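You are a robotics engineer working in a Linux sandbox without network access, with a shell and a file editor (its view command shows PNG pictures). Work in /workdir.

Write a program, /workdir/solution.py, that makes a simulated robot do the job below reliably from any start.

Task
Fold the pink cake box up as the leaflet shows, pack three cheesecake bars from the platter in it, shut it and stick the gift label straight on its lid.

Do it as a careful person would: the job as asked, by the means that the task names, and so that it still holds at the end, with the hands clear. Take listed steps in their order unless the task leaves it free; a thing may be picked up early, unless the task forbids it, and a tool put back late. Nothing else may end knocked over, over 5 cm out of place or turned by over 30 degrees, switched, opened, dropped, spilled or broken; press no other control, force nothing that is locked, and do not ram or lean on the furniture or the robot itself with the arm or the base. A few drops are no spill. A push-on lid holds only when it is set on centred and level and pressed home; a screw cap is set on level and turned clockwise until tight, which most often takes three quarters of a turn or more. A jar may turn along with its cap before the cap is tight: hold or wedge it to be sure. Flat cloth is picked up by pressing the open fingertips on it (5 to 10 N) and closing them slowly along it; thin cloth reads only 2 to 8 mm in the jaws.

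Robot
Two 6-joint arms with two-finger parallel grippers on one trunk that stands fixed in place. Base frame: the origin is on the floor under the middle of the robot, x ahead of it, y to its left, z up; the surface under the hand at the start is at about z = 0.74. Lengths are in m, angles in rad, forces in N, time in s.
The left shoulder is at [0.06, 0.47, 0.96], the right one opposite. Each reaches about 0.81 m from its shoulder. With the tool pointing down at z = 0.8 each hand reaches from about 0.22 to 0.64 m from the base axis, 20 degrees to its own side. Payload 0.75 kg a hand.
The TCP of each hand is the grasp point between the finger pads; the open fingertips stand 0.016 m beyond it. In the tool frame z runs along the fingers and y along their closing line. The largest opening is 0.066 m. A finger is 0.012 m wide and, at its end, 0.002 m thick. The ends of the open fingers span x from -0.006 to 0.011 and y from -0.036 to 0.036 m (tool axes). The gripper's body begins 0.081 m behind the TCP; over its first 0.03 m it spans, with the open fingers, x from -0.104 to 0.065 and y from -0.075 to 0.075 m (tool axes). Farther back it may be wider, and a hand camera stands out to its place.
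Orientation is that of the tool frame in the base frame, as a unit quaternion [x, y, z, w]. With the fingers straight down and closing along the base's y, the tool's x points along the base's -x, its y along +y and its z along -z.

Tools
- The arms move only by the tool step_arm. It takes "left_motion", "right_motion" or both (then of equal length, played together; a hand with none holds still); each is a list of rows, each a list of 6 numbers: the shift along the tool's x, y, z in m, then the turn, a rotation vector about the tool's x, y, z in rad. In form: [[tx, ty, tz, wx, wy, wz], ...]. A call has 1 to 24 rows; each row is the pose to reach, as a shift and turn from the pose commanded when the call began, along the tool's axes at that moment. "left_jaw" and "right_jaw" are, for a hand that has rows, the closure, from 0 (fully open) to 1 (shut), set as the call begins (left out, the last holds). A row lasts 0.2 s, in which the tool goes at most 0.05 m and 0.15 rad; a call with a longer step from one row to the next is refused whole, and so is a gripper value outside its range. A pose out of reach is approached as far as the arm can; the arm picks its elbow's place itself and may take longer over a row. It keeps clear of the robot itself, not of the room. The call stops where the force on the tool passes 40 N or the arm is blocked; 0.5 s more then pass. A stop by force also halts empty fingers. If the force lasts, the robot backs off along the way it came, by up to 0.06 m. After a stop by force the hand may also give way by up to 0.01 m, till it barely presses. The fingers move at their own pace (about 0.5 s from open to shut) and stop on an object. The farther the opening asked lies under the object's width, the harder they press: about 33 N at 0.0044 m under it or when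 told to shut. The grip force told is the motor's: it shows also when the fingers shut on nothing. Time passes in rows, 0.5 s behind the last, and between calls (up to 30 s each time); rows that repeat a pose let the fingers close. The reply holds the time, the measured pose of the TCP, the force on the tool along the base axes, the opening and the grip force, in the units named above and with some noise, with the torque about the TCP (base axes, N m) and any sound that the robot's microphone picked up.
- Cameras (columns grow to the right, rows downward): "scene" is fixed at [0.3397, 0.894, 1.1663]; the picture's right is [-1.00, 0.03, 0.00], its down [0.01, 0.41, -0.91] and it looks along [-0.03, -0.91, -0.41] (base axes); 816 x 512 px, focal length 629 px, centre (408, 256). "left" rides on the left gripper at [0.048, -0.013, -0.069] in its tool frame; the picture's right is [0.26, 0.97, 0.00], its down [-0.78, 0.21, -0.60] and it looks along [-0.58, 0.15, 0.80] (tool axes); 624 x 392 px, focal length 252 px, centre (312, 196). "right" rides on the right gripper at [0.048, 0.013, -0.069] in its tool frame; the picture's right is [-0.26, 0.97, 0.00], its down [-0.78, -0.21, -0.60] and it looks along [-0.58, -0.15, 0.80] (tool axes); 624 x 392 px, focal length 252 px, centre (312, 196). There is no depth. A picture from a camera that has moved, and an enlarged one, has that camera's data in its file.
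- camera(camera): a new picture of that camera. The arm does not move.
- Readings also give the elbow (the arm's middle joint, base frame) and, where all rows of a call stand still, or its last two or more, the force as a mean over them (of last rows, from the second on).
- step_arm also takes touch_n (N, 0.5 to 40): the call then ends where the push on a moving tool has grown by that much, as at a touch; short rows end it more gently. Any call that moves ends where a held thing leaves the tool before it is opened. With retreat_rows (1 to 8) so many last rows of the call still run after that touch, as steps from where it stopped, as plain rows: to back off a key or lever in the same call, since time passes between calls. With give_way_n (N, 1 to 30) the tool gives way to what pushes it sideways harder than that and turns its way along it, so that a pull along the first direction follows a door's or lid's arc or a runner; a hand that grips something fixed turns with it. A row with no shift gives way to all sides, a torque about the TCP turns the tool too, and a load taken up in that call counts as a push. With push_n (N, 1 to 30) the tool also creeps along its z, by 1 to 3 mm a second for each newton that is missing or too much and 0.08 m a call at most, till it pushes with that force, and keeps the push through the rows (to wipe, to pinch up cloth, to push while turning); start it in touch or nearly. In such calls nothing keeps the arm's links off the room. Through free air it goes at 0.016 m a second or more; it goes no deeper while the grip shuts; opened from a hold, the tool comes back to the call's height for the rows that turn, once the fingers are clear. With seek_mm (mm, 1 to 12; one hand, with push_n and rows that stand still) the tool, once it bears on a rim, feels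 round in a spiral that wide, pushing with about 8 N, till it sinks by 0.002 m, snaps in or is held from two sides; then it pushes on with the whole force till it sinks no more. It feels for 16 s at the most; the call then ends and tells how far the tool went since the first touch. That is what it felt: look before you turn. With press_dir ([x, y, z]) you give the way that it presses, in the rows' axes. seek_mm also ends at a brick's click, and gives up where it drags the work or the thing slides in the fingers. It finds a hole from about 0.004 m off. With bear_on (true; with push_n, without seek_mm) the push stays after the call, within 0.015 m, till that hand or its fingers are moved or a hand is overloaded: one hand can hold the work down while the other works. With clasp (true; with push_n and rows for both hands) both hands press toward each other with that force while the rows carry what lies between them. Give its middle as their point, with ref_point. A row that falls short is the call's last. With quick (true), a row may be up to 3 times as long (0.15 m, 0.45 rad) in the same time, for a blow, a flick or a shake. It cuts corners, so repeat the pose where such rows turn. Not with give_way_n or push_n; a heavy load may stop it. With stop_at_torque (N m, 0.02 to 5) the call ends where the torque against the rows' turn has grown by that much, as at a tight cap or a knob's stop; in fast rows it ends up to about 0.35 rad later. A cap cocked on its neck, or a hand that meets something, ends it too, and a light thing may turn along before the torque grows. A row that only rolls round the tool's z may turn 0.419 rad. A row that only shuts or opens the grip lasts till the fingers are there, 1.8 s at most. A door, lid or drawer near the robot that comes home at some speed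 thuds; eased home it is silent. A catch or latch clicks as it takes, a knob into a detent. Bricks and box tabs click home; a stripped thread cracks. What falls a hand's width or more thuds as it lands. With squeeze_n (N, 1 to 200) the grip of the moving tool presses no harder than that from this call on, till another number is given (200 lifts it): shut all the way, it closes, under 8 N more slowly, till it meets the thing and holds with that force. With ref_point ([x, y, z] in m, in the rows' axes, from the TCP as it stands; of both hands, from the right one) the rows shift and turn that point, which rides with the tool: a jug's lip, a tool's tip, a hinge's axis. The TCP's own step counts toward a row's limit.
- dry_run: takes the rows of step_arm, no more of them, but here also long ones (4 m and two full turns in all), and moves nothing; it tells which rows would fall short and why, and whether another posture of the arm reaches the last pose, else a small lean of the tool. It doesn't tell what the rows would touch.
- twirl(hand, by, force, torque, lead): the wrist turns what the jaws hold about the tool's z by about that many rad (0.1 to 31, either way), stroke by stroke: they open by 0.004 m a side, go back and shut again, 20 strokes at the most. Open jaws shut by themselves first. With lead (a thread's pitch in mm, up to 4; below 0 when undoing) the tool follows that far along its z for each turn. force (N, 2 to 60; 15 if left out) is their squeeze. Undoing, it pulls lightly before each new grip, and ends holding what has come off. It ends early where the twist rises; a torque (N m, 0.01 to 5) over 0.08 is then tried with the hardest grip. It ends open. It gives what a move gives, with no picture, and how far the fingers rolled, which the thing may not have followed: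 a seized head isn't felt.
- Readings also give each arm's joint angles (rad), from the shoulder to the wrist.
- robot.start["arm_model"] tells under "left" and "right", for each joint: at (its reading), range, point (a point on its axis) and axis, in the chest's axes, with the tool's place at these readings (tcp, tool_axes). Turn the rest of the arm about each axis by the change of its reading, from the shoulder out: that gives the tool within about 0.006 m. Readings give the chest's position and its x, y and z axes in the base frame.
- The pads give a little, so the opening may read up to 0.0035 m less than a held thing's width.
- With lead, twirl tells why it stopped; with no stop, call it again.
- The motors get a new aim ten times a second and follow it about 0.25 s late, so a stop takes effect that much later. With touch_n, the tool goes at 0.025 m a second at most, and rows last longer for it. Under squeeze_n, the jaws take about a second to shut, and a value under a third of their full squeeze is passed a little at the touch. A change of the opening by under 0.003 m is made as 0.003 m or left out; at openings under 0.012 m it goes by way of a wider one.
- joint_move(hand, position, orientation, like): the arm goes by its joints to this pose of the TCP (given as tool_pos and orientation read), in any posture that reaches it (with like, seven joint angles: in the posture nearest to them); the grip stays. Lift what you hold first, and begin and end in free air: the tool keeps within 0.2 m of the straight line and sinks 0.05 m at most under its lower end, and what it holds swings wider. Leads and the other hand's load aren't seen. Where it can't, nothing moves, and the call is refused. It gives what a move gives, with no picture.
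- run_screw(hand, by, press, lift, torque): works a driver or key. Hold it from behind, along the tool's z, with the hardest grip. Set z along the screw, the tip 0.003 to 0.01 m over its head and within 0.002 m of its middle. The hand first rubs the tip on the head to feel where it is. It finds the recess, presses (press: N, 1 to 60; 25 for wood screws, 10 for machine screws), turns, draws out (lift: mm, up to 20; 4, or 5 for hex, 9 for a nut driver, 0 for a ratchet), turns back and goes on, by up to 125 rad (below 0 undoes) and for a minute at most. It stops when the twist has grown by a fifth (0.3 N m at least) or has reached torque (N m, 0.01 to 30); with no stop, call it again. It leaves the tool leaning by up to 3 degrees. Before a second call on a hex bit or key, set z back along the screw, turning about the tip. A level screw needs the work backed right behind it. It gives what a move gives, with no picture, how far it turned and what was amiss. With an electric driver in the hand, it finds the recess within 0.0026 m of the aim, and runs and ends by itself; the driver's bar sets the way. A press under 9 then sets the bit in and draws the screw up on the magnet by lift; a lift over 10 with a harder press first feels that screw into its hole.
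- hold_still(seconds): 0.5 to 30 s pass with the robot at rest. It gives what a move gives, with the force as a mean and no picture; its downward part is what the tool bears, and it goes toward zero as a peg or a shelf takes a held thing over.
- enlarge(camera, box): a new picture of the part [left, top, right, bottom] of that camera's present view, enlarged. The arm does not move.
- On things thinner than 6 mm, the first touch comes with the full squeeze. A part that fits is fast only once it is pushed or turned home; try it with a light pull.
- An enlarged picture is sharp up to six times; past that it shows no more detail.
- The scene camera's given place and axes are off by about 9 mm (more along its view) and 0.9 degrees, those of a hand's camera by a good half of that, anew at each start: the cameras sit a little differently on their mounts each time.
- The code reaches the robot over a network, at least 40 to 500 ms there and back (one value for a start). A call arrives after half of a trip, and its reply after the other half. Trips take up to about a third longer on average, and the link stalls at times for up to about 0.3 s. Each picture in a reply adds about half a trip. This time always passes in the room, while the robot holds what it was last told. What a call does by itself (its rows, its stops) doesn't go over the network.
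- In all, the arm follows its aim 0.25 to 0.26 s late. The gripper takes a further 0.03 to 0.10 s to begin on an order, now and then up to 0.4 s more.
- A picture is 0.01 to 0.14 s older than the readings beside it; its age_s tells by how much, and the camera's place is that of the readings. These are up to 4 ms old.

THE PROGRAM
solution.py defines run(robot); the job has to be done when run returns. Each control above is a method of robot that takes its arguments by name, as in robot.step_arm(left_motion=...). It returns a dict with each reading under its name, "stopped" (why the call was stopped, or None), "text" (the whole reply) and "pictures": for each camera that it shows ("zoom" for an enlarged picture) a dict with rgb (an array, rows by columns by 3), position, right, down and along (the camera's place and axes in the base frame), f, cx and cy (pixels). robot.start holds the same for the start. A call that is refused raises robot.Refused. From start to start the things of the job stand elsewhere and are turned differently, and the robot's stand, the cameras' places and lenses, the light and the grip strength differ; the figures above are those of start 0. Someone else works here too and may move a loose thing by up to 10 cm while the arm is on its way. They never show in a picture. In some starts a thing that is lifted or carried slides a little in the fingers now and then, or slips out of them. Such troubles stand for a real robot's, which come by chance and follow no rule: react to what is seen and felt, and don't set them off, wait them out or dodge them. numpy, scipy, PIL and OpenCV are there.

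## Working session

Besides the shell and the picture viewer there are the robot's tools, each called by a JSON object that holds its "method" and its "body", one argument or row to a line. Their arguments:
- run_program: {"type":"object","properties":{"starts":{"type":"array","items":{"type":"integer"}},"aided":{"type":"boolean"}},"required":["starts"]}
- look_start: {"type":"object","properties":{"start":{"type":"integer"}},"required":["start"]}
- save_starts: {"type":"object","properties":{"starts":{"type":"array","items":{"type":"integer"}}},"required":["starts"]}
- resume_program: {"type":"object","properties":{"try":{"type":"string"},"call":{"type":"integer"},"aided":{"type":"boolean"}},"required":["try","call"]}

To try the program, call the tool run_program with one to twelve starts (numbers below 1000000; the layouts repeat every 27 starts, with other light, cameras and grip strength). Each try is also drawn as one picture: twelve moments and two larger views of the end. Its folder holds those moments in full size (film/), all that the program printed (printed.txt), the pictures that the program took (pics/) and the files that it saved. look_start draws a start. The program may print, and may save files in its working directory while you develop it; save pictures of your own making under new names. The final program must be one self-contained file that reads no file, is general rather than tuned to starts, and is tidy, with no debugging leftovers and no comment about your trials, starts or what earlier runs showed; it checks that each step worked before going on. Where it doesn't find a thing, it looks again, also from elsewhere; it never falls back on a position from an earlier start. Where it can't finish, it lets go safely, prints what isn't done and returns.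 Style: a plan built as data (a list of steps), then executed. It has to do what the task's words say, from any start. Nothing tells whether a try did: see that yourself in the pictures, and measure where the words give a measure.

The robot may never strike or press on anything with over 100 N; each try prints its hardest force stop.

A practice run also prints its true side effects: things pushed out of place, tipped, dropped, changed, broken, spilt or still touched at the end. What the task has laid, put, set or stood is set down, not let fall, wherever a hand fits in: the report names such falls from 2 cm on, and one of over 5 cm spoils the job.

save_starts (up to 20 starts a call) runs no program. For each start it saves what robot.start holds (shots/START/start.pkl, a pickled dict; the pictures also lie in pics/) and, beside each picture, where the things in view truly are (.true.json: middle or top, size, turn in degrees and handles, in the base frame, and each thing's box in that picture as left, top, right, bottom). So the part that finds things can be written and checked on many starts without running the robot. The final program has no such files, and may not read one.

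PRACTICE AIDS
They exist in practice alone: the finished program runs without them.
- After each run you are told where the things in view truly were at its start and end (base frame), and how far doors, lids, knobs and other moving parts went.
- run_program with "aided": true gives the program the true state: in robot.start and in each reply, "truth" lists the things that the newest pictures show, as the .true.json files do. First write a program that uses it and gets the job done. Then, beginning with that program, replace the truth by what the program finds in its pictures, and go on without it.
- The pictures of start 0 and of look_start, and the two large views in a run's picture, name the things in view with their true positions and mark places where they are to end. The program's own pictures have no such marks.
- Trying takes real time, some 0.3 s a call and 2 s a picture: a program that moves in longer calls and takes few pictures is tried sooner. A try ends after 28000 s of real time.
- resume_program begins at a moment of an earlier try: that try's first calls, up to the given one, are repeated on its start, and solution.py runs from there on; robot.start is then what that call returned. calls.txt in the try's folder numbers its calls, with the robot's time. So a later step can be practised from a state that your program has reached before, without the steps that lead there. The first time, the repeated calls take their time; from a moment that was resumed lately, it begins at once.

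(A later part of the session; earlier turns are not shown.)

{"method": "run_program", "body": {
  "starts": [1,3,6,8,10,11,12,13],
  "aided": true
}}

```text
start 1: the program ran to its end; ended at 101 s after 73 calls; force stops 0; side effects: none; picture: runs/077_start1/film.png
truly, at the start (base frame, m): pink cake box middle [0.31, 0.004, 0.741], turned -55.0 degrees; cheesecake bar middle [0.54, 0.376, 0.758], turned 85.0 degrees; pink cake box inside top [0.314, 0.006, 0.743], turned -55.0 degrees; cheesecake bar middle [0.462, 0.379, 0.758], turned 89.0 degrees; cheesecake bar middle [0.618, 0.372, 0.758], turned 90.0 degrees; gift label middle [0.458, -0.262, 0.815], turned -83.0 degrees; pink cake box left lid wing middle [0.394, 0.19, 0.741], turned to 0.0 degrees (shut 90.0, open 0.0); pink cake box left back ear middle [0.316, 0.148, 0.741], turned to 0.0 degrees (shut 90.0, open 0.0); pink cake box front wall middle [0.238, -0.046, 0.741], turned to 0.0 degrees (shut 90.0, open 0.0); pink cake box right front ear middle [0.304, -0.14, 0.741], turned to -0.0 degrees (shut 90.0, open 0.0); pink cake box right outer wall middle [0.381, -0.099, 0.741], turned to -0.0 degrees (shut 90.0, open 0.0); pink cake box lid middle [0.454, 0.103, 0.741], turned to -0.0 degrees (shut 90.0, open 0.0); pink cake box tuck flap middle [0.522, 0.15, 0.741], turned to -0.0 degrees (shut 90.0, open 0.0); pink cake box right wall top middle [0.401, -0.128, 0.741], turned to 0.0 degrees (shut 90.0, open 0.0); pink cake box back wall middle [0.383, 0.054, 0.741], turned to -0.0 degrees (shut 90.0, open 0.0); pink cake box left front ear middle [0.174, 0.049, 0.741], turned to -0.0 degrees (shut 90.0, open 0.0)
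truly, at the end (base frame, m): pink cake box middle [0.329, -0.03, 0.742], turned -76.0 degrees; cheesecake bar middle [0.54, 0.376, 0.758], turned 85.0 degrees; pink cake box inside top [0.333, -0.029, 0.743], turned -76.0 degrees; cheesecake bar middle [0.462, 0.379, 0.758], turned 89.0 degrees; cheesecake bar middle [0.618, 0.372, 0.758], turned 90.0 degrees; gift label middle [0.458, -0.262, 0.815], turned -83.0 degrees; pink cake box front wall middle [0.244, -0.051, 0.742], turned to 0.1 degrees (shut 90.0, open 0.0); pink cake box right front ear middle [0.272, -0.162, 0.742], turned to -0.0 degrees (shut 90.0, open 0.0); pink cake box right outer wall middle [0.359, -0.151, 0.742], turned to 0.0 degrees (shut 90.0, open 0.0); pink cake box right wall top middle [0.367, -0.185, 0.742], turned to 0.1 degrees (shut 90.0, open 0.0); pink cake box right inner wall middle [0.375, -0.219, 0.742], turned to 0.0 degrees (shut 90.0, open 0.0); pink cake box left front ear middle [0.218, 0.061, 0.742], turned to 0.0 degrees (shut 90.0, open 0.0); pink cake box back wall middle [0.415, -0.009, 0.742], turned to -0.0 degrees (shut 90.0, open 0.0); pink cake box right back ear middle [0.441, -0.121, 0.742], turned to 0.1 degrees (shut 90.0, open 0.0); pink cake box left outer wall middle [0.3, 0.092, 0.742], turned to 0.0 degrees (shut 90.0, open 0.0); pink cake box left wall top middle [0.292, 0.125, 0.742], turned to -0.0 degrees (shut 90.0, open 0.0)
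truly, parts that move: pink cake box left lid wing turns from 90 (shut) to 0 (open) degrees: 0 at the start, 0 to 0.1 on the way, 0.1 at the end; pink cake box left back ear turns from 90 (shut) to 0 (open) degrees: 0 at the start, -0.1 to 0 on the way, 0 at the end; pink cake box front wall turns from 90 (shut) to 0 (open) degrees: 0 at the start, 0 to 0.1 on the way, 0.1 at the end; pink cake box right front ear turns from 90 (shut) to 0 (open) degrees: -0 at the start, -0.1 to -0 on the way, -0 at the end; pink cake box right outer wall turns from 90 (shut) to 0 (open) degrees: -0 at the start, -0 to -0 on the way, 0 at the end; pink cake box lid turns from 90 (shut) to 0 (open) degrees: -0 at the start, -0 to -0 on the way, 0 at the end; pink cake box tuck flap turns from 90 (shut) to 0 (open) degrees: -0 at the start, -0 to -0 on the way, -0 at the end; pink cake box right wall top turns from 90 (shut) to 0 (open) degrees: 0 at the start, 0 to 0.1 on the way, 0.1 at the end
raise the front wall: a move fell short: out of reach
FAILED 1 raise the front wall it found no way there; nothing moved
END step 1 t=101 real 120 |  | 0.329 -0.030 -76 tilt 0

start 3: the program ran to its end; ended at 1270 s after 817 calls; force stops 0; side effects: none; picture: runs/077_start3/film.png
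truly, at the start (base frame, m): pink cake box middle [0.36, -0.051, 0.741], turned -117.0 degrees; cheesecake bar middle [0.347, 0.299, 0.758], turned 162.0 degrees; pink cake box inside top [0.363, -0.053, 0.743], turned -117.0 degrees; cheesecake bar middle [0.4, 0.446, 0.758], turned 163.0 degrees; cheesecake bar middle [0.373, 0.372, 0.758], turned 158.0 degrees; gift label middle [0.426, -0.352, 0.815], turned -114.0 degrees; pink cake box front wall middle [0.282, -0.011, 0.741], turned to 0.0 degrees (shut 90.0, open 0.0); pink cake box back wall middle [0.438, -0.091, 0.741], turned to -0.0 degrees (shut 90.0, open 0.0); pink cake box right outer wall middle [0.303, -0.162, 0.741], turned to -0.0 degrees (shut 90.0, open 0.0); pink cake box right front ear middle [0.23, -0.114, 0.741], turned to -0.0 degrees (shut 90.0, open 0.0); pink cake box right back ear middle [0.384, -0.193, 0.741], turned to 0.0 degrees (shut 90.0, open 0.0); pink cake box right wall top middle [0.287, -0.193, 0.741], turned to 0.0 degrees (shut 90.0, open 0.0); pink cake box left outer wall middle [0.417, 0.06, 0.741], turned to -0.0 degrees (shut 90.0, open 0.0); pink cake box left front ear middle [0.335, 0.091, 0.741], turned to -0.0 degrees (shut 90.0, open 0.0); pink cake box left back ear middle [0.489, 0.012, 0.741], turned to 0.0 degrees (shut 90.0, open 0.0); pink cake box right inner wall middle [0.271, -0.224, 0.741], turned to 0.0 degrees (shut 90.0, open 0.0)
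truly, at the end (base frame, m): pink cake box middle [0.337, -0.026, 0.741], turned -87.0 degrees; cheesecake bar middle [0.347, 0.299, 0.758], turned 162.0 degrees; pink cake box inside top [0.341, -0.026, 0.743], turned -87.0 degrees; cheesecake bar middle [0.4, 0.446, 0.758], turned 163.0 degrees; cheesecake bar middle [0.373, 0.372, 0.758], turned 158.0 degrees; gift label middle [0.426, -0.352, 0.815], turned -114.0 degrees; pink cake box right lid wing middle [0.416, -0.128, 0.859], turned to 0.0 degrees (shut 90.0, open 0.0); pink cake box right inner wall middle [0.346, -0.218, 0.754], turned to 21.9 degrees (shut 90.0, open 0.0); pink cake box left lid wing middle [0.406, 0.082, 0.859], turned to 0.1 degrees (shut 90.0, open 0.0); pink cake box left wall top middle [0.331, 0.106, 0.794], turned to 37.3 degrees (shut 90.0, open 0.0); pink cake box right front ear middle [0.305, -0.122, 0.775], turned to 79.1 degrees (shut 90.0, open 0.0); pink cake box left inner wall middle [0.332, 0.078, 0.808], turned to 70.6 degrees (shut 90.0, open 0.0); pink cake box right wall top middle [0.345, -0.186, 0.742], turned to 0.7 degrees (shut 90.0, open 0.0); pink cake box right back ear middle [0.378, -0.118, 0.775], turned to 80.4 degrees (shut 90.0, open 0.0); pink cake box tuck flap middle [0.423, -0.022, 0.94], turned to -0.0 degrees (shut 90.0, open 0.0); pink cake box right outer wall middle [0.343, -0.151, 0.742], turned to 0.4 degrees (shut 90.0, open 0.0)
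truly, parts that move: pink cake box front wall turns from 90 (shut) to 0 (open) degrees: 0 at the start, 0 to 149.9 on the way, 82 at the end; pink cake box back wall turns from 90 (shut) to 0 (open) degrees: -0 at the start, -0.9 to 147.4 on the way, 81.9 at the end; pink cake box right outer wall turns from 90 (shut) to 0 (open) degrees: -0 at the start, -0.2 to 1.1 on the way, 0.4 at the end; pink cake box right front ear turns from 90 (shut) to 0 (open) degrees: -0 at the start, -34 to 134.8 on the way, 79.1 at the end; pink cake box right back ear turns from 90 (shut) to 0 (open) degrees: 0 at the start, -26.1 to 138.2 on the way, 80.4 at the end; pink cake box right wall top turns from 90 (shut) to 0 (open) degrees: 0 at the start, -0.8 to 1.5 on the way, 0.7 at the end; pink cake box left outer wall turns from 90 (shut) to 0 (open) degrees: -0 at the start, -0.2 to 90.4 on the way, 51.3 at the end; pink cake box left front ear turns from 90 (shut) to 0 (open) degrees: -0 at the start, -15.9 to 134 on the way, 80.4 at the end
FAILED 12 latch the left wall it did not work in 4 tries
END step 12 t=1270 real 1399 | F=82 B=82 LFE=80 LBE=82 LO=51 LT=37 LI=71 RFE=79 RBE=80 RI=22 | 0.337 -0.026 -87 tilt 0

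start 6: the program ran to its end; ended at 1298 s after 790 calls; force stops 0; side effects: none; picture: runs/077_start6/film.png
truly, at the start (base frame, m): pink cake box middle [0.353, 0.017, 0.741], turned -44.0 degrees; cheesecake bar middle [0.64, 0.398, 0.758], turned -65.0 degrees; pink cake box inside top [0.356, 0.02, 0.743], turned -44.0 degrees; cheesecake bar middle [0.568, 0.367, 0.758], turned -69.0 degrees; cheesecake bar middle [0.496, 0.337, 0.758], turned -64.0 degrees; gift label middle [0.418, -0.374, 0.815], turned -85.0 degrees; pink cake box left lid wing middle [0.399, 0.215, 0.741], turned to 0.0 degrees (shut 90.0, open 0.0); pink cake box front wall middle [0.292, -0.046, 0.741], turned to 0.0 degrees (shut 90.0, open 0.0); pink cake box left back ear middle [0.331, 0.159, 0.741], turned to 0.0 degrees (shut 90.0, open 0.0); pink cake box left front ear middle [0.21, 0.034, 0.741], turned to -0.0 degrees (shut 90.0, open 0.0); pink cake box right front ear middle [0.376, -0.126, 0.741], turned to -0.0 degrees (shut 90.0, open 0.0); pink cake box left outer wall middle [0.263, 0.104, 0.741], turned to -0.0 degrees (shut 90.0, open 0.0); pink cake box lid middle [0.474, 0.142, 0.741], turned to -0.0 degrees (shut 90.0, open 0.0); pink cake box right outer wall middle [0.443, -0.07, 0.741], turned to -0.0 degrees (shut 90.0, open 0.0); pink cake box left wall top middle [0.238, 0.128, 0.741], turned to 0.0 degrees (shut 90.0, open 0.0); pink cake box left inner wall middle [0.214, 0.152, 0.741], turned to 0.0 degrees (shut 90.0, open 0.0)
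truly, at the end (base frame, m): pink cake box middle [0.343, 0.01, 0.741], turned -89.0 degrees; cheesecake bar middle [0.64, 0.398, 0.758], turned -65.0 degrees; pink cake box inside top [0.347, 0.01, 0.743], turned -89.0 degrees; cheesecake bar middle [0.568, 0.367, 0.758], turned -69.0 degrees; cheesecake bar middle [0.496, 0.337, 0.758], turned -64.0 degrees; gift label middle [0.418, -0.374, 0.815], turned -85.0 degrees; pink cake box left lid wing middle [0.415, 0.116, 0.859], turned to 0.1 degrees (shut 90.0, open 0.0); pink cake box left wall top middle [0.341, 0.142, 0.794], turned to 36.7 degrees (shut 90.0, open 0.0); pink cake box left inner wall middle [0.342, 0.113, 0.808], turned to 71.8 degrees (shut 90.0, open 0.0); pink cake box right lid wing middle [0.419, -0.094, 0.859], turned to 0.0 degrees (shut 90.0, open 0.0); pink cake box right inner wall middle [0.347, -0.182, 0.754], turned to 22.3 degrees (shut 90.0, open 0.0); pink cake box left front ear middle [0.306, 0.103, 0.775], turned to 80.7 degrees (shut 90.0, open 0.0); pink cake box left outer wall middle [0.341, 0.123, 0.766], turned to 51.7 degrees (shut 90.0, open 0.0); pink cake box left back ear middle [0.378, 0.104, 0.775], turned to 80.9 degrees (shut 90.0, open 0.0); pink cake box right wall top middle [0.346, -0.15, 0.742], turned to 0.6 degrees (shut 90.0, open 0.0); pink cake box right front ear middle [0.309, -0.085, 0.775], turned to 79.5 degrees (shut 90.0, open 0.0)
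truly, parts that move: pink cake box left lid wing turns from 90 (shut) to 0 (open) degrees: 0 at the start, 0 to 0.2 on the way, 0.1 at the end; pink cake box front wall turns from 90 (shut) to 0 (open) degrees: 0 at the start, 0 to 144.5 on the way, 82 at the end; pink cake box left back ear turns from 90 (shut) to 0 (open) degrees: 0 at the start, -25 to 138.3 on the way, 80.9 at the end; pink cake box left front ear turns from 90 (shut) to 0 (open) degrees: -0 at the start, -6.2 to 136.7 on the way, 80.7 at the end; pink cake box right front ear turns from 90 (shut) to 0 (open) degrees: -0 at the start, -18 to 135.4 on the way, 79.5 at the end; pink cake box left outer wall turns from 90 (shut) to 0 (open) degrees: -0 at the start, -0.2 to 90.4 on the way, 51.7 at the end; pink cake box lid turns from 90 (shut) to 0 (open) degrees: -0 at the start, -4.1 to 1 on the way, -0.5 at the end; pink cake box right outer wall turns from 90 (shut) to 0 (open) degrees: -0 at the start, -0.1 to 0.8 on the way, 0.5 at the end
FAILED 12 latch the left wall it did not work in 4 tries
END step 12 t=1298 real 1382 | F=82 B=82 LFE=81 LBE=81 LO=52 LT=37 LI=72 RFE=80 RBE=80 RI=22 | 0.343 0.010 -89 tilt 0

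start 8: the program ran to its end; ended at 1533 s after 808 calls; force stops 0; side effects: none; picture: runs/077_start8/film.png
truly, at the start (base frame, m): pink cake box middle [0.379, -0.01, 0.741], turned -59.0 degrees; cheesecake bar middle [0.658, 0.396, 0.758], turned 118.0 degrees; pink cake box inside top [0.382, -0.008, 0.743], turned -59.0 degrees; cheesecake bar middle [0.516, 0.332, 0.758], turned 117.0 degrees; cheesecake bar middle [0.587, 0.364, 0.758], turned 113.0 degrees; gift label middle [0.535, -0.344, 0.815], turned -87.0 degrees; pink cake box front wall middle [0.304, -0.056, 0.741], turned to 0.0 degrees (shut 90.0, open 0.0); pink cake box right front ear middle [0.365, -0.153, 0.741], turned to -0.0 degrees (shut 90.0, open 0.0); pink cake box right outer wall middle [0.444, -0.117, 0.741], turned to -0.0 degrees (shut 90.0, open 0.0); pink cake box right wall top middle [0.462, -0.147, 0.741], turned to 0.0 degrees (shut 90.0, open 0.0); pink cake box left front ear middle [0.245, 0.043, 0.741], turned to -0.0 degrees (shut 90.0, open 0.0); pink cake box right inner wall middle [0.48, -0.176, 0.741], turned to 0.0 degrees (shut 90.0, open 0.0); pink cake box back wall middle [0.454, 0.036, 0.741], turned to -0.0 degrees (shut 90.0, open 0.0); pink cake box right back ear middle [0.513, -0.063, 0.741], turned to 0.0 degrees (shut 90.0, open 0.0); pink cake box left outer wall middle [0.314, 0.097, 0.741], turned to -0.0 degrees (shut 90.0, open 0.0); pink cake box left wall top middle [0.296, 0.127, 0.741], turned to 0.0 degrees (shut 90.0, open 0.0)
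truly, at the end (base frame, m): pink cake box middle [0.277, -0.122, 0.741], turned -55.0 degrees; cheesecake bar middle [0.258, -0.085, 0.755], turned 29.0 degrees; cheesecake bar middle [0.31, -0.155, 0.755], turned 42.0 degrees; cheesecake bar middle [0.368, 0.018, 0.752], turned -179.0 degrees; gift label middle [0.535, -0.344, 0.815], turned -87.0 degrees; pink cake box tuck flap middle [0.239, -0.149, 0.896], turned to 0.2 degrees (shut 90.0, open 0.0); pink cake box right lid wing middle [0.352, -0.198, 0.845], turned to -12.4 degrees (shut 90.0, open 0.0); pink cake box lid middle [0.289, -0.114, 0.841], turned to 48.0 degrees (shut 90.0, open 0.0); pink cake box right wall top middle [0.329, -0.196, 0.805], turned to 88.7 degrees (shut 90.0, open 0.0); pink cake box left lid wing middle [0.23, -0.027, 0.843], turned to -4.4 degrees (shut 90.0, open 0.0); pink cake box right inner wall middle [0.327, -0.193, 0.774], turned to 90.7 degrees (shut 90.0, open 0.0); pink cake box right outer wall middle [0.331, -0.199, 0.773], turned to 89.6 degrees (shut 90.0, open 0.0); pink cake box front wall middle [0.231, -0.155, 0.773], turned to 89.6 degrees (shut 90.0, open 0.0); pink cake box left wall top middle [0.225, -0.049, 0.804], turned to 94.5 degrees (shut 90.0, open 0.0); pink cake box back wall middle [0.323, -0.09, 0.773], turned to 90.4 degrees (shut 90.0, open 0.0); pink cake box left inner wall middle [0.227, -0.052, 0.773], turned to 84.9 degrees (shut 90.0, open 0.0)
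truly, parts that move: pink cake box front wall turns from 90 (shut) to 0 (open) degrees: 0 at the start, 0 to 150.4 on the way, 89.6 at the end; pink cake box right front ear turns from 90 (shut) to 0 (open) degrees: -0 at the start, -35.9 to 132.1 on the way, 89.5 at the end; pink cake box right outer wall turns from 90 (shut) to 0 (open) degrees: -0 at the start, -0.1 to 90.2 on the way, 89.6 at the end; pink cake box right wall top turns from 90 (shut) to 0 (open) degrees: 0 at the start, -3 to 88.7 on the way, 88.7 at the end; pink cake box left front ear turns from 90 (shut) to 0 (open) degrees: -0 at the start, -16.7 to 137 on the way, 89.5 at the end; pink cake box right inner wall turns from 90 (shut) to 0 (open) degrees: 0 at the start, 0 to 110.5 on the way, 90.7 at the end; pink cake box back wall turns from 90 (shut) to 0 (open) degrees: -0 at the start, -0.4 to 148.3 on the way, 90.4 at the end; pink cake box right back ear turns from 90 (shut) to 0 (open) degrees: 0 at the start, -27.8 to 139.4 on the way, 89.5 at the end
FAILED 17 pack the third bar the box does not look as it should
END step 17 t=1533 real 1623 | F=90 B=90 lid=48 LFE=90 LBE=90 LW=-4 LO=90 LT=94 LI=85 RFE=90 RBE=90 RW=-12 RO=90 RT=89 RI=91 | 0.277 -0.122 -55 tilt 0

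start 10: the program ran to its end; ended at 2370 s after 1385 calls; force stops 0; side effects: none; picture: runs/077_start10/film.png
truly, at the start (base frame, m): pink cake box middle [0.451, -0.049, 0.741], turned 138.0 degrees; cheesecake bar middle [0.457, 0.436, 0.758], turned 138.0 degrees; pink cake box inside top [0.448, -0.052, 0.743], turned 138.0 degrees; cheesecake bar middle [0.347, 0.326, 0.758], turned 137.0 degrees; cheesecake bar middle [0.402, 0.381, 0.758], turned 133.0 degrees; gift label middle [0.288, -0.389, 0.815], turned -75.0 degrees; pink cake box right back ear middle [0.307, -0.037, 0.741], turned to 0.0 degrees (shut 90.0, open 0.0); pink cake box back wall middle [0.392, -0.115, 0.741], turned to -0.0 degrees (shut 90.0, open 0.0); pink cake box right lid wing middle [0.255, -0.109, 0.741], turned to 0.0 degrees (shut 90.0, open 0.0); pink cake box right outer wall middle [0.358, 0.035, 0.741], turned to -0.0 degrees (shut 90.0, open 0.0); pink cake box lid middle [0.334, -0.179, 0.741], turned to -0.0 degrees (shut 90.0, open 0.0); pink cake box right wall top middle [0.332, 0.058, 0.741], turned to 0.0 degrees (shut 90.0, open 0.0); pink cake box right inner wall middle [0.306, 0.081, 0.741], turned to 0.0 degrees (shut 90.0, open 0.0); pink cake box left back ear middle [0.478, -0.19, 0.741], turned to 0.0 degrees (shut 90.0, open 0.0); pink cake box right front ear middle [0.423, 0.092, 0.741], turned to -0.0 degrees (shut 90.0, open 0.0); pink cake box tuck flap middle [0.279, -0.24, 0.741], turned to -0.0 degrees (shut 90.0, open 0.0)
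truly, at the end (base frame, m): pink cake box middle [0.348, -0.018, 0.741], turned -92.0 degrees; cheesecake bar middle [0.357, 0.034, 0.755], turned -13.0 degrees; cheesecake bar middle [0.356, -0.066, 0.755], turned 4.0 degrees; cheesecake bar middle [0.355, -0.017, 0.755], turned -3.0 degrees; gift label middle [0.288, -0.389, 0.815], turned -75.0 degrees; pink cake box right lid wing middle [0.341, -0.101, 0.816], turned to 88.2 degrees (shut 90.0, open 0.0); pink cake box right wall top middle [0.345, -0.108, 0.805], turned to 90.4 degrees (shut 90.0, open 0.0); label feeder middle [0.325, -0.379, 0.777], turned -75.0 degrees; pink cake box left lid wing middle [0.349, 0.064, 0.816], turned to 88.2 degrees (shut 90.0, open 0.0); pink cake box left wall top middle [0.352, 0.072, 0.805], turned to 81.2 degrees (shut 90.0, open 0.0); pink cake box right outer wall middle [0.344, -0.112, 0.773], turned to 89.6 degrees (shut 90.0, open 0.0); pink cake box right inner wall middle [0.345, -0.105, 0.773], turned to 89.0 degrees (shut 90.0, open 0.0); pink cake box tuck flap middle [0.287, -0.016, 0.856], turned to 54.6 degrees (shut 90.0, open 0.0); pink cake box left front ear middle [0.321, 0.073, 0.771], turned to 89.5 degrees (shut 90.0, open 0.0); pink cake box left outer wall middle [0.353, 0.075, 0.773], turned to 89.6 degrees (shut 90.0, open 0.0); pink cake box lid middle [0.358, -0.019, 0.835], turned to 54.7 degrees (shut 90.0, open 0.0)
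truly, parts that move: pink cake box right back ear turns from 90 (shut) to 0 (open) degrees: 0 at the start, -28.8 to 138.1 on the way, 89.5 at the end; pink cake box back wall turns from 90 (shut) to 0 (open) degrees: -0 at the start, -1.6 to 148.6 on the way, 91.1 at the end; pink cake box right lid wing turns from 90 (shut) to 0 (open) degrees: 0 at the start, -0.9 to 162.8 on the way, 88.2 at the end; pink cake box right outer wall turns from 90 (shut) to 0 (open) degrees: -0 at the start, -0.2 to 90.4 on the way, 89.6 at the end; pink cake box lid turns from 90 (shut) to 0 (open) degrees: -0 at the start, -8.2 to 86.8 on the way, 54.7 at the end; pink cake box right wall top turns from 90 (shut) to 0 (open) degrees: 0 at the start, -2.7 to 92.1 on the way, 90.4 at the end; pink cake box right inner wall turns from 90 (shut) to 0 (open) degrees: 0 at the start, 0 to 110.7 on the way, 89 at the end; pink cake box left back ear turns from 90 (shut) to 0 (open) degrees: 0 at the start, -29 to 138.9 on the way, 89.5 at the end
latch the right wall: the right hand missed the card: its jaws read 13.7 mm
FAILED 23 shut the lid it did not work in 4 tries
END step 23 t=2370 real 2627 | F=91 B=91 lid=55 T=55 LFE=90 LBE=90 LW=88 LO=90 LT=81 LI=98 RFE=90 RBE=90 RW=88 RO=90 RT=90 RI=89 | 0.348 -0.018 -92 tilt 0

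start 11: the program ran to its end; ended at 50 s after 49 calls; force stops 0; side effects: none; picture: runs/077_start11/film.png
truly, at the start (base frame, m): pink cake box middle [0.348, -0.013, 0.741], turned -92.0 degrees; cheesecake bar middle [0.357, 0.469, 0.758], turned 18.0 degrees; pink cake box inside top [0.352, -0.013, 0.743], turned -92.0 degrees; cheesecake bar middle [0.401, 0.319, 0.758], turned 19.0 degrees; cheesecake bar middle [0.379, 0.394, 0.758], turned 14.0 degrees; gift label middle [0.408, -0.407, 0.815], turned -116.0 degrees; pink cake box right outer wall middle [0.344, -0.138, 0.741], turned to -0.0 degrees (shut 90.0, open 0.0); pink cake box right wall top middle [0.343, -0.173, 0.741], turned to 0.0 degrees (shut 90.0, open 0.0); pink cake box right back ear middle [0.431, -0.131, 0.741], turned to 0.0 degrees (shut 90.0, open 0.0); pink cake box right front ear middle [0.258, -0.125, 0.741], turned to -0.0 degrees (shut 90.0, open 0.0); pink cake box back wall middle [0.436, -0.016, 0.741], turned to -0.0 degrees (shut 90.0, open 0.0); pink cake box front wall middle [0.26, -0.01, 0.741], turned to 0.0 degrees (shut 90.0, open 0.0); pink cake box right inner wall middle [0.342, -0.207, 0.741], turned to 0.0 degrees (shut 90.0, open 0.0); pink cake box right lid wing middle [0.519, -0.124, 0.741], turned to 0.0 degrees (shut 90.0, open 0.0); pink cake box lid middle [0.522, -0.019, 0.741], turned to -0.0 degrees (shut 90.0, open 0.0); pink cake box left outer wall middle [0.352, 0.112, 0.741], turned to -0.0 degrees (shut 90.0, open 0.0)
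truly, at the end (base frame, m): pink cake box middle [0.348, -0.013, 0.741], turned -92.0 degrees; cheesecake bar middle [0.357, 0.469, 0.758], turned 18.0 degrees; pink cake box inside top [0.352, -0.013, 0.743], turned -92.0 degrees; cheesecake bar middle [0.401, 0.319, 0.758], turned 19.0 degrees; cheesecake bar middle [0.379, 0.394, 0.758], turned 14.0 degrees; gift label middle [0.408, -0.407, 0.815], turned -116.0 degrees; pink cake box front wall middle [0.26, -0.01, 0.741], turned to 0.0 degrees (shut 90.0, open 0.0); pink cake box right front ear middle [0.258, -0.125, 0.741], turned to -0.0 degrees (shut 90.0, open 0.0); pink cake box right outer wall middle [0.344, -0.138, 0.741], turned to -0.0 degrees (shut 90.0, open 0.0); pink cake box right wall top middle [0.343, -0.173, 0.741], turned to 0.0 degrees (shut 90.0, open 0.0); pink cake box right inner wall middle [0.342, -0.207, 0.741], turned to 0.0 degrees (shut 90.0, open 0.0); pink cake box left front ear middle [0.265, 0.105, 0.741], turned to -0.0 degrees (shut 90.0, open 0.0); pink cake box right back ear middle [0.431, -0.131, 0.741], turned to 0.0 degrees (shut 90.0, open 0.0); pink cake box back wall middle [0.436, -0.016, 0.741], turned to -0.0 degrees (shut 90.0, open 0.0); pink cake box left outer wall middle [0.352, 0.112, 0.741], turned to -0.0 degrees (shut 90.0, open 0.0); pink cake box left wall top middle [0.353, 0.147, 0.741], turned to 0.0 degrees (shut 90.0, open 0.0)
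truly, parts that move: pink cake box right outer wall turns from 90 (shut) to 0 (open) degrees: -0 at the start, -0 to -0 on the way, -0 at the end; pink cake box right wall top turns from 90 (shut) to 0 (open) degrees: 0 at the start, 0 to 0 on the way, 0 at the end; pink cake box right back ear turns from 90 (shut) to 0 (open) degrees: 0 at the start, 0 to 0 on the way, 0 at the end; pink cake box right front ear turns from 90 (shut) to 0 (open) degrees: -0 at the start, -0 to -0 on the way, -0 at the end; pink cake box back wall turns from 90 (shut) to 0 (open) degrees: -0 at the start, -0 to -0 on the way, -0 at the end; pink cake box front wall turns from 90 (shut) to 0 (open) degrees: 0 at the start, 0 to 0 on the way, 0 at the end; pink cake box right inner wall turns from 90 (shut) to 0 (open) degrees: 0 at the start, 0 to 0 on the way, 0 at the end; pink cake box right lid wing turns from 90 (shut) to 0 (open) degrees: 0 at the start, 0 to 0 on the way, 0 at the end
raise the front wall: a move fell short: out of reach
FAILED 1 raise the front wall it found no way there; nothing moved
END step 1 t=50 real 67 |  | 0.348 -0.013 -92 tilt 0

start 12: the program ran to its end; ended at 1378 s after 835 calls; force stops 0; side effects: none; picture: runs/077_start12/film.png
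truly, at the start (base frame, m): pink cake box middle [0.359, 0.029, 0.741], turned -119.0 degrees; cheesecake bar middle [0.355, 0.311, 0.758], turned 13.0 degrees; pink cake box inside top [0.362, 0.027, 0.743], turned -119.0 degrees; cheesecake bar middle [0.341, 0.388, 0.758], turned 8.0 degrees; cheesecake bar middle [0.327, 0.464, 0.758], turned 12.0 degrees; gift label middle [0.554, -0.309, 0.815], turned -93.0 degrees; pink cake box right outer wall middle [0.299, -0.08, 0.741], turned to -0.0 degrees (shut 90.0, open 0.0); pink cake box right front ear middle [0.228, -0.03, 0.741], turned to -0.0 degrees (shut 90.0, open 0.0); pink cake box right wall top middle [0.282, -0.111, 0.741], turned to 0.0 degrees (shut 90.0, open 0.0); pink cake box right inner wall middle [0.265, -0.141, 0.741], turned to 0.0 degrees (shut 90.0, open 0.0); pink cake box front wall middle [0.282, 0.072, 0.741], turned to 0.0 degrees (shut 90.0, open 0.0); pink cake box right back ear middle [0.379, -0.113, 0.741], turned to 0.0 degrees (shut 90.0, open 0.0); pink cake box left front ear middle [0.338, 0.172, 0.741], turned to -0.0 degrees (shut 90.0, open 0.0); platter middle [0.341, 0.388, 0.743], turned 10.0 degrees; pink cake box back wall middle [0.436, -0.013, 0.741], turned to -0.0 degrees (shut 90.0, open 0.0); pink cake box left inner wall middle [0.452, 0.2, 0.741], turned to 0.0 degrees (shut 90.0, open 0.0)
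truly, at the end (base frame, m): pink cake box middle [0.341, -0.013, 0.741], turned -87.0 degrees; cheesecake bar middle [0.355, 0.311, 0.758], turned 13.0 degrees; pink cake box inside top [0.345, -0.012, 0.743], turned -87.0 degrees; cheesecake bar middle [0.341, 0.388, 0.758], turned 8.0 degrees; cheesecake bar middle [0.327, 0.464, 0.758], turned 12.0 degrees; gift label middle [0.554, -0.309, 0.815], turned -93.0 degrees; pink cake box right lid wing middle [0.42, -0.114, 0.859], turned to 0.0 degrees (shut 90.0, open 0.0); pink cake box left lid wing middle [0.407, 0.097, 0.859], turned to 0.0 degrees (shut 90.0, open 0.0); pink cake box left wall top middle [0.333, 0.119, 0.794], turned to 38.0 degrees (shut 90.0, open 0.0); pink cake box right inner wall middle [0.352, -0.204, 0.754], turned to 22.3 degrees (shut 90.0, open 0.0); pink cake box left inner wall middle [0.335, 0.091, 0.809], turned to 69.8 degrees (shut 90.0, open 0.0); pink cake box right front ear middle [0.31, -0.114, 0.774], turned to 67.9 degrees (shut 90.0, open 0.0); pink cake box right wall top middle [0.351, -0.172, 0.742], turned to 0.6 degrees (shut 90.0, open 0.0); pink cake box right back ear middle [0.383, -0.105, 0.775], turned to 80.3 degrees (shut 90.0, open 0.0); pink cake box left outer wall middle [0.335, 0.1, 0.766], turned to 51.6 degrees (shut 90.0, open 0.0); pink cake box right outer wall middle [0.349, -0.138, 0.742], turned to 0.5 degrees (shut 90.0, open 0.0)
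truly, parts that move: pink cake box right outer wall turns from 90 (shut) to 0 (open) degrees: -0 at the start, -0.2 to 0.9 on the way, 0.5 at the end; pink cake box right front ear turns from 90 (shut) to 0 (open) degrees: -0 at the start, -41.9 to 137.1 on the way, 67.9 at the end; pink cake box right wall top turns from 90 (shut) to 0 (open) degrees: 0 at the start, -1.1 to 2.2 on the way, 0.6 at the end; pink cake box right inner wall turns from 90 (shut) to 0 (open) degrees: 0 at the start, 0 to 47.6 on the way, 22.3 at the end; pink cake box front wall turns from 90 (shut) to 0 (open) degrees: 0 at the start, 0 to 151.9 on the way, 82.5 at the end; pink cake box right back ear turns from 90 (shut) to 0 (open) degrees: 0 at the start, -28.6 to 138.2 on the way, 80.3 at the end; pink cake box left front ear turns from 90 (shut) to 0 (open) degrees: -0 at the start, -19.7 to 135.1 on the way, 80.8 at the end; pink cake box back wall turns from 90 (shut) to 0 (open) degrees: -0 at the start, -0.4 to 148.6 on the way, 82.4 at the end
FAILED 12 latch the left wall it did not work in 4 tries
END step 12 t=1378 real 1434 | F=82 B=82 LFE=81 LBE=81 LO=52 LT=38 LI=70 RFE=68 RBE=80 RI=22 | 0.341 -0.013 -87 tilt 0

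start 13: the program ran to its end; ended at 1376 s after 864 calls; force stops 0; side effects: none; picture: runs/077_start13/film.png
truly, at the start (base frame, m): pink cake box middle [0.28, 0.074, 0.741], turned -80.0 degrees; cheesecake bar middle [0.352, 0.317, 0.758], turned -47.0 degrees; pink cake box inside top [0.284, 0.075, 0.743], turned -80.0 degrees; cheesecake bar middle [0.412, 0.368, 0.758], turned -52.0 degrees; cheesecake bar middle [0.471, 0.418, 0.758], turned -48.0 degrees; gift label middle [0.454, -0.274, 0.815], turned -124.0 degrees; pink cake box right outer wall middle [0.302, -0.049, 0.741], turned to -0.0 degrees (shut 90.0, open 0.0); pink cake box right front ear middle [0.215, -0.054, 0.741], turned to -0.0 degrees (shut 90.0, open 0.0); pink cake box front wall middle [0.194, 0.059, 0.741], turned to 0.0 degrees (shut 90.0, open 0.0); pink cake box right wall top middle [0.308, -0.083, 0.741], turned to 0.0 degrees (shut 90.0, open 0.0); pink cake box right back ear middle [0.386, -0.024, 0.741], turned to 0.0 degrees (shut 90.0, open 0.0); pink cake box back wall middle [0.367, 0.09, 0.741], turned to -0.0 degrees (shut 90.0, open 0.0); platter middle [0.412, 0.368, 0.743], turned -50.0 degrees; pink cake box right inner wall middle [0.315, -0.117, 0.741], turned to 0.0 degrees (shut 90.0, open 0.0); pink cake box left outer wall middle [0.258, 0.197, 0.741], turned to -0.0 degrees (shut 90.0, open 0.0); pink cake box right lid wing middle [0.471, 0.001, 0.741], turned to 0.0 degrees (shut 90.0, open 0.0)
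truly, at the end (base frame, m): pink cake box middle [0.347, -0.005, 0.741], turned -91.0 degrees; cheesecake bar middle [0.352, 0.317, 0.758], turned -47.0 degrees; pink cake box inside top [0.351, -0.005, 0.743], turned -91.0 degrees; cheesecake bar middle [0.412, 0.368, 0.758], turned -52.0 degrees; cheesecake bar middle [0.471, 0.418, 0.758], turned -48.0 degrees; gift label middle [0.454, -0.274, 0.815], turned -124.0 degrees; pink cake box right lid wing middle [0.418, -0.112, 0.859], turned to 0.1 degrees (shut 90.0, open 0.0); pink cake box left wall top middle [0.349, 0.128, 0.794], turned to 37.2 degrees (shut 90.0, open 0.0); pink cake box left lid wing middle [0.421, 0.099, 0.859], turned to 0.0 degrees (shut 90.0, open 0.0); pink cake box left inner wall middle [0.348, 0.099, 0.809], turned to 69.4 degrees (shut 90.0, open 0.0); pink cake box right inner wall middle [0.344, -0.197, 0.754], turned to 21.8 degrees (shut 90.0, open 0.0); pink cake box right front ear middle [0.309, -0.098, 0.775], turned to 81.2 degrees (shut 90.0, open 0.0); pink cake box left front ear middle [0.312, 0.089, 0.775], turned to 80.5 degrees (shut 90.0, open 0.0); pink cake box right wall top middle [0.344, -0.165, 0.742], turned to 0.6 degrees (shut 90.0, open 0.0); pink cake box left outer wall middle [0.348, 0.108, 0.766], turned to 51.1 degrees (shut 90.0, open 0.0); pink cake box right back ear middle [0.381, -0.099, 0.775], turned to 81.7 degrees (shut 90.0, open 0.0)
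truly, parts that move: pink cake box right outer wall turns from 90 (shut) to 0 (open) degrees: -0 at the start, -0.2 to 0.7 on the way, 0.4 at the end; pink cake box right front ear turns from 90 (shut) to 0 (open) degrees: -0 at the start, -35.2 to 138.1 on the way, 81.2 at the end; pink cake box front wall turns from 90 (shut) to 0 (open) degrees: 0 at the start, 0 to 150.2 on the way, 82.3 at the end; pink cake box right wall top turns from 90 (shut) to 0 (open) degrees: 0 at the start, -1 to 1.8 on the way, 0.6 at the end; pink cake box right back ear turns from 90 (shut) to 0 (open) degrees: 0 at the start, -31 to 140.2 on the way, 81.7 at the end; pink cake box back wall turns from 90 (shut) to 0 (open) degrees: -0 at the start, -0.4 to 149.2 on the way, 82.3 at the end; pink cake box right inner wall turns from 90 (shut) to 0 (open) degrees: 0 at the start, 0 to 47.2 on the way, 21.8 at the end; pink cake box left outer wall turns from 90 (shut) to 0 (open) degrees: -0 at the start, -1.3 to 90.5 on the way, 51.1 at the end
raise the front wall: a move fell short: out of reach
FAILED 12 latch the left wall it did not work in 4 tries
END step 12 t=1376 real 1440 | F=82 B=82 LFE=80 LBE=82 LO=51 LT=37 LI=69 RFE=81 RBE=82 RI=22 | 0.347 -0.005 -91 tilt 0
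```

```bash
cd /workdir; for s in 1 11; do echo "--- $s"; tail -12 runs/077_start$s/log.txt | cut -c1-330; done; echo; grep -n "out of reach\|PRINT" runs/077_start13/log.txt | cut -c1-330 | head
```

```text
--- 1
  63 came glance:1023<rock:1128 right
  64 came glance:1023<rock:1128 scene
  65 step rock:1129<rock_front:1148 R[ 56.5 -87.6  13.6] F[1 0 0] w65.9
  66 step rock:1129<rock_front:1148 R[ 56.5 -87.6  11.6] F[-1  0  1] w65.9
  67 step rock:1129<rock_front:1148 R[ 56.5 -87.7  11.5] F[0 0 1] w65.9
  68 step rock:1130<rock_front:1148 R[ 56.7 -87.9  11.3] F[0 0 1] w65.9 right hand out of reach, approached as far as the arm can: row 1 (row 1: the arm would meet the robot's body; short by 0.01 m and 0.0 rad)
PRINT raise the front wall: a move fell short: out of reach
  69 join withdraw:951<carry_out:1614
LOOK 71  cpu 0.0 err [ 0.5 -2.6 -1.2]  ||  | 0.329 -0.030 -76 tilt 0
PRINT FAILED 1 raise the front wall it found no way there; nothing moved
  72 join withdraw:951<run_:1743
PRINT END step 1 t=101 real 120 |  | 0.329 -0.030 -76 tilt 0
--- 11
  39 came glance:1023<rock:1128 right
  40 came glance:1023<rock:1128 scene
  41 step rock:1129<rock_front:1148 R[ 58.4 -91.8   8.4] F[0 1 1] w66.0
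  42 step rock:1129<rock_front:1148 R[ 58.3 -92.    7.3] F[-2  1  0] w66.0
  43 step rock:1129<rock_front:1148 R[ 59.2 -92.4   7.4] F[-1  0  0] w66.0
  44 step rock:1130<rock_front:1148 R[ 59.3 -92.4   7.3] F[1 0 0] w66.0 right hand out of reach, approached as far as the arm can: row 1 (row 1: the arm would meet the robot's body; short by 0.003 m and 0.0 rad)
PRINT raise the front wall: a move fell short: out of reach
  45 join withdraw:951<carry_out:1614
LOOK 47  cpu 0.0 err [-0.9 -3.8 -0.8]  ||  | 0.348 -0.013 -92 tilt 0
PRINT FAILED 1 raise the front wall it found no way there; nothing moved
  48 join withdraw:951<run_:1743
PRINT END step 1 t=50 real 67 |  | 0.348 -0.013 -92 tilt 0

86:  76 step rock:1131<rock_front:1148 R[ 58.9 -89.8   1.3] F[ 3 -3 22] w65.8 right hand out of reach, approached as far as the arm can: row 2 (row 2: the arm would meet the robot's body; short by 0.006 m and 0.017 rad)
87:PRINT raise the front wall: a move fell short: out of reach
928:PRINT FAILED 12 latch the left wall it did not work in 4 tries
931:PRINT END step 12 t=1376 real 1440 | F=82 B=82 LFE=80 LBE=82 LO=51 LT=37 LI=69 RFE=81 RBE=82 RI=22 | 0.347 -0.005 -91 tilt 0
```

```bash
cd /workdir && for s in 3 6 8 10 12 13; do echo "--- $s"; grep -v '^  ' runs/077_start$s/log.txt | awk '/next 11:/{p=1} /next 15:/{p=0} p' | grep LOOK | sed 's/||.*\(LO=.*\)|.*/|| \1/' | cut -c1-190; done
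```

```text
--- 3
LOOK 458 3949/0.85 cpu 1.0 err [ 4.9 -0.5 -0.2] LFE+5 RFE+8 || F=87 B=84 LFE=79 LBE=81 LI=22 RFE=80 RBE=81 RI=22 | 0.338 -0.031 -88 tilt 0
LOOK 496 3849/0.94 3806/0.89 cpu 3.6 err [ 4.5 -1.1 -0.1] LFE+5 RFE+8 || LO=44 LT=42 LI=24 RFE=79 RBE=81 RI=22 
LOOK 574 3545/0.80 3529/0.85 cpu 2.3 err [ 3.5 -1.2  0.4] LFE+9 LBE+8 LO+30 LT+50 LI+25 RFE+8 || LO=51 LT=40 LI=65 RFE=79 RBE=81 RI=22 
LOOK 655 3580/0.75 3577/0.75 cpu 2.4 err [ 5.  -0.8  0.1] LFE+9 LBE+8 LO+24 LT+50 LI+22 RFE+8 || LO=51 LT=39 LI=68 RFE=79 RBE=81 RI=22 
LOOK 735 3526/0.74 3525/0.75 cpu 1.9 err [ 4.7  0.2 -0.1] LFE+10 LBE+8 LO+17 LT+51 LI+20 RFE+8 || LO=51 LT=38 LI=70 RFE=79 RBE=80 RI=22 
LOOK 815 3556/0.73 3549/0.73 cpu 2.5 err [ 4.8  0.4 -0.4] LFE+10 LBE+8 LO+13 LT+52 LI+19 RFE+9 || LO=51 LT=37 LI=71 RFE=79 RBE=80 RI=22 
--- 6
LOOK 447 4094/0.98 4010/0.86 cpu 3.4 err [ 3.6  0.2 -0.1]  || LO=42 LT=41 LI=22 RFE=80 RBE=81 RI=23 
LOOK 535 3830/0.83 3790/0.89 cpu 2.4 err [ 4.2  0.4 -0.5] LFE+9 LBE+9 LT+52 LI+23 || LO=51 LT=38 LI=67 RFE=80 RBE=80 RI=23 
LOOK 619 3860/0.86 3856/0.84 cpu 2.3 err [ 4.   1.5 -0.8] LFE+10 LBE+9 LO+6 LT+47 LI+20 RFE+4 || LO=49 LT=42 LI=70 RFE=80 RBE=80 RI=22 
LOOK 704 3891/0.83 3891/0.83 cpu 2.0 err [ 3.8  2.1 -0.8] LFE+9 LBE+9 LO+6 LT+52 LI+18 RFE+4 || LO=52 LT=37 LI=72 RFE=80 RBE=80 RI=22 
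LOOK 788 3885/0.84 3885/0.83 cpu 2.0 err [ 4.3  1.2 -0.5] LFE+9 LBE+9 LT+52 LI+18 RFE+4 || LO=52 LT=37 LI=72 RFE=80 RBE=80 RI=22 
--- 8
LOOK 485 3475/0.95 3474/0.95 cpu 3.5 err [ 1.4 -1.4  0.2] LFE+7 || LO=44 LT=47 LI=22 RFE=78 RBE=82 RI=22 
LOOK 567 3171/0.89 3150/0.88 cpu 2.4 err [ 0.8 -0.4  0.1] LT+6 LI-6 || LO=90 LT=84 LI=96 RFE=78 RBE=82 RI=22 
LOOK 607 2930/0.88 2847/0.82 cpu 3.9 err [ 1.1 -2.  -0.1] LT+6 LI-6 || LO=90 LT=84 LI=96 RFE=83 RBE=84 RO=43 RT=42 RI=21 
LOOK 697 2322/0.87 2328/0.87 cpu 2.1 err [ 1.4 -1.8  0.1] LT+6 LI-6 || LO=90 LT=83 LI=96 RFE=90 RBE=90 RO=90 RT=87 RI=92 
--- 10
LOOK 631 3956/0.86 cpu 0.9 err [3.5 0.1 0.2] LFE+7 || F=85 B=82 LFE=81 LBE=81 LI=23 RFE=77 RBE=81 RI=22 | 0.355 -0.019 -92 tilt 0
LOOK 667 3826/0.98 3727/0.88 cpu 3.1 err [ 3.4 -0.3 -0. ] LFE+7 || LO=41 LT=47 LI=24 RFE=77 RBE=81 RI=22 
LOOK 748 3172/0.88 3175/0.88 cpu 2.1 err [ 4.2  0.2 -0.6] LT+8 LI-8 || LO=90 LT=82 LI=98 RFE=77 RBE=81 RI=22 
LOOK 786 2588/0.91 2535/0.84 cpu 3.2 err [ 3.8 -0.5 -0.6] LT+8 LI-8 RFE-6 || LO=90 LT=82 LI=98 RFE=84 RBE=84 RO=46 RT=42 RI=21 
LOOK 852 2385/0.78 2389/0.86 cpu 2.7 err [ 4.3 -0.4 -0.1] LT+8 LI-8 RFE-7 RO+24 RI-27 || LO=90 LT=82 LI=98 RFE=85 RBE=85 RO=51 RT=44 RI=50 
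LOOK 927 2312/0.92 2306/0.92 cpu 2.5 err [ 3.7 -0.  -1. ] LT+8 LI-8 RBE+5 || LO=90 LT=82 LI=98 RFE=90 RBE=85 RO=90 RT=87 RI=92 
--- 12
LOOK 484 3644/0.83 cpu 1.0 err [-3.2 -4.2 -0.1] RFE+7 RI-4 || F=88 B=83 LFE=80 LBE=81 LI=22 RFE=81 RBE=81 RI=22 | 0.340 -0.022 -88 tilt 0
LOOK 516 3193/0.97 3156/0.94 cpu 3.9 err [-4.1 -4.8 -0.7] RFE+7 RI-5 || LO=41 LT=43 LI=22 RFE=81 RBE=81 RI=22 
LOOK 605 2993/0.86 2991/0.88 cpu 1.9 err [-3.7 -4.2  0.1] LFE+9 LBE+9 LO+19 LT+51 LI+21 RFE+20 RI-4 || LO=52 LT=38 LI=69 RFE=68 RBE=81 RI=22 
LOOK 679 3027/0.85 3027/0.85 cpu 2.7 err [-3.4 -4.4  0.1] LFE+9 LBE+9 LO+12 LT+51 LI+21 RFE+20 RI-4 || LO=52 LT=38 LI=69 RFE=68 RBE=80 RI=22 
LOOK 755 3018/0.85 3021/0.87 cpu 1.9 err [-3.6 -4.4  0.1] LFE+9 LBE+9 LO+15 LT+51 LI+20 RFE+20 RI-4 || LO=50 LT=38 LI=70 RFE=68 RBE=80 RI=22 
LOOK 833 3031/0.85 3030/0.85 cpu 2.5 err [-3.7 -4.1  0. ] LFE+9 LBE+9 LO+13 LT+51 LI+20 RFE+20 RI-4 || LO=52 LT=38 LI=70 RFE=68 RBE=80 RI=22 
--- 13
LOOK 523 4108/0.86 4030/0.83 cpu 3.7 err [1.1 3.4 0.6] LFE+6 RFE+6 || LO=40 LT=41 LI=21 RFE=82 RBE=82 RI=22 
LOOK 552 4151/0.97 cpu 1.0 err [ 1.5  3.4 -0.1] LFE+6 RFE+6 || LO=40 LT=41 LI=21 RFE=82 RBE=82 RI=22 
LOOK 634 3763/0.91 3755/0.92 cpu 2.4 err [0.2 2.7 0.1] LFE+9 LBE+8 LO+41 LT+49 LI+25 RFE+6 || LO=51 LT=41 LI=65 RFE=82 RBE=82 RI=22 
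LOOK 706 3739/0.92 3736/0.92 cpu 1.9 err [0.  2.7 0.8] LFE+9 LBE+9 LO+41 LT+53 LI+22 RFE+6 || LO=50 LT=37 LI=68 RFE=81 RBE=82 RI=22 
LOOK 787 3794/0.88 3793/0.88 cpu 1.9 err [0.9 3.  0.6] LFE+10 LBE+8 LO+42 LT+52 LI+21 RFE+6 || LO=51 LT=38 LI=69 RFE=81 RBE=82 RI=22 
LOOK 862 3762/0.90 3761/0.90 cpu 2.5 err [0.6 2.8 0.6] LFE+10 LBE+8 LO+42 LT+53 LI+21 RFE+6 || LO=51 LT=37 LI=69 RFE=81 RBE=82 RI=22 
```

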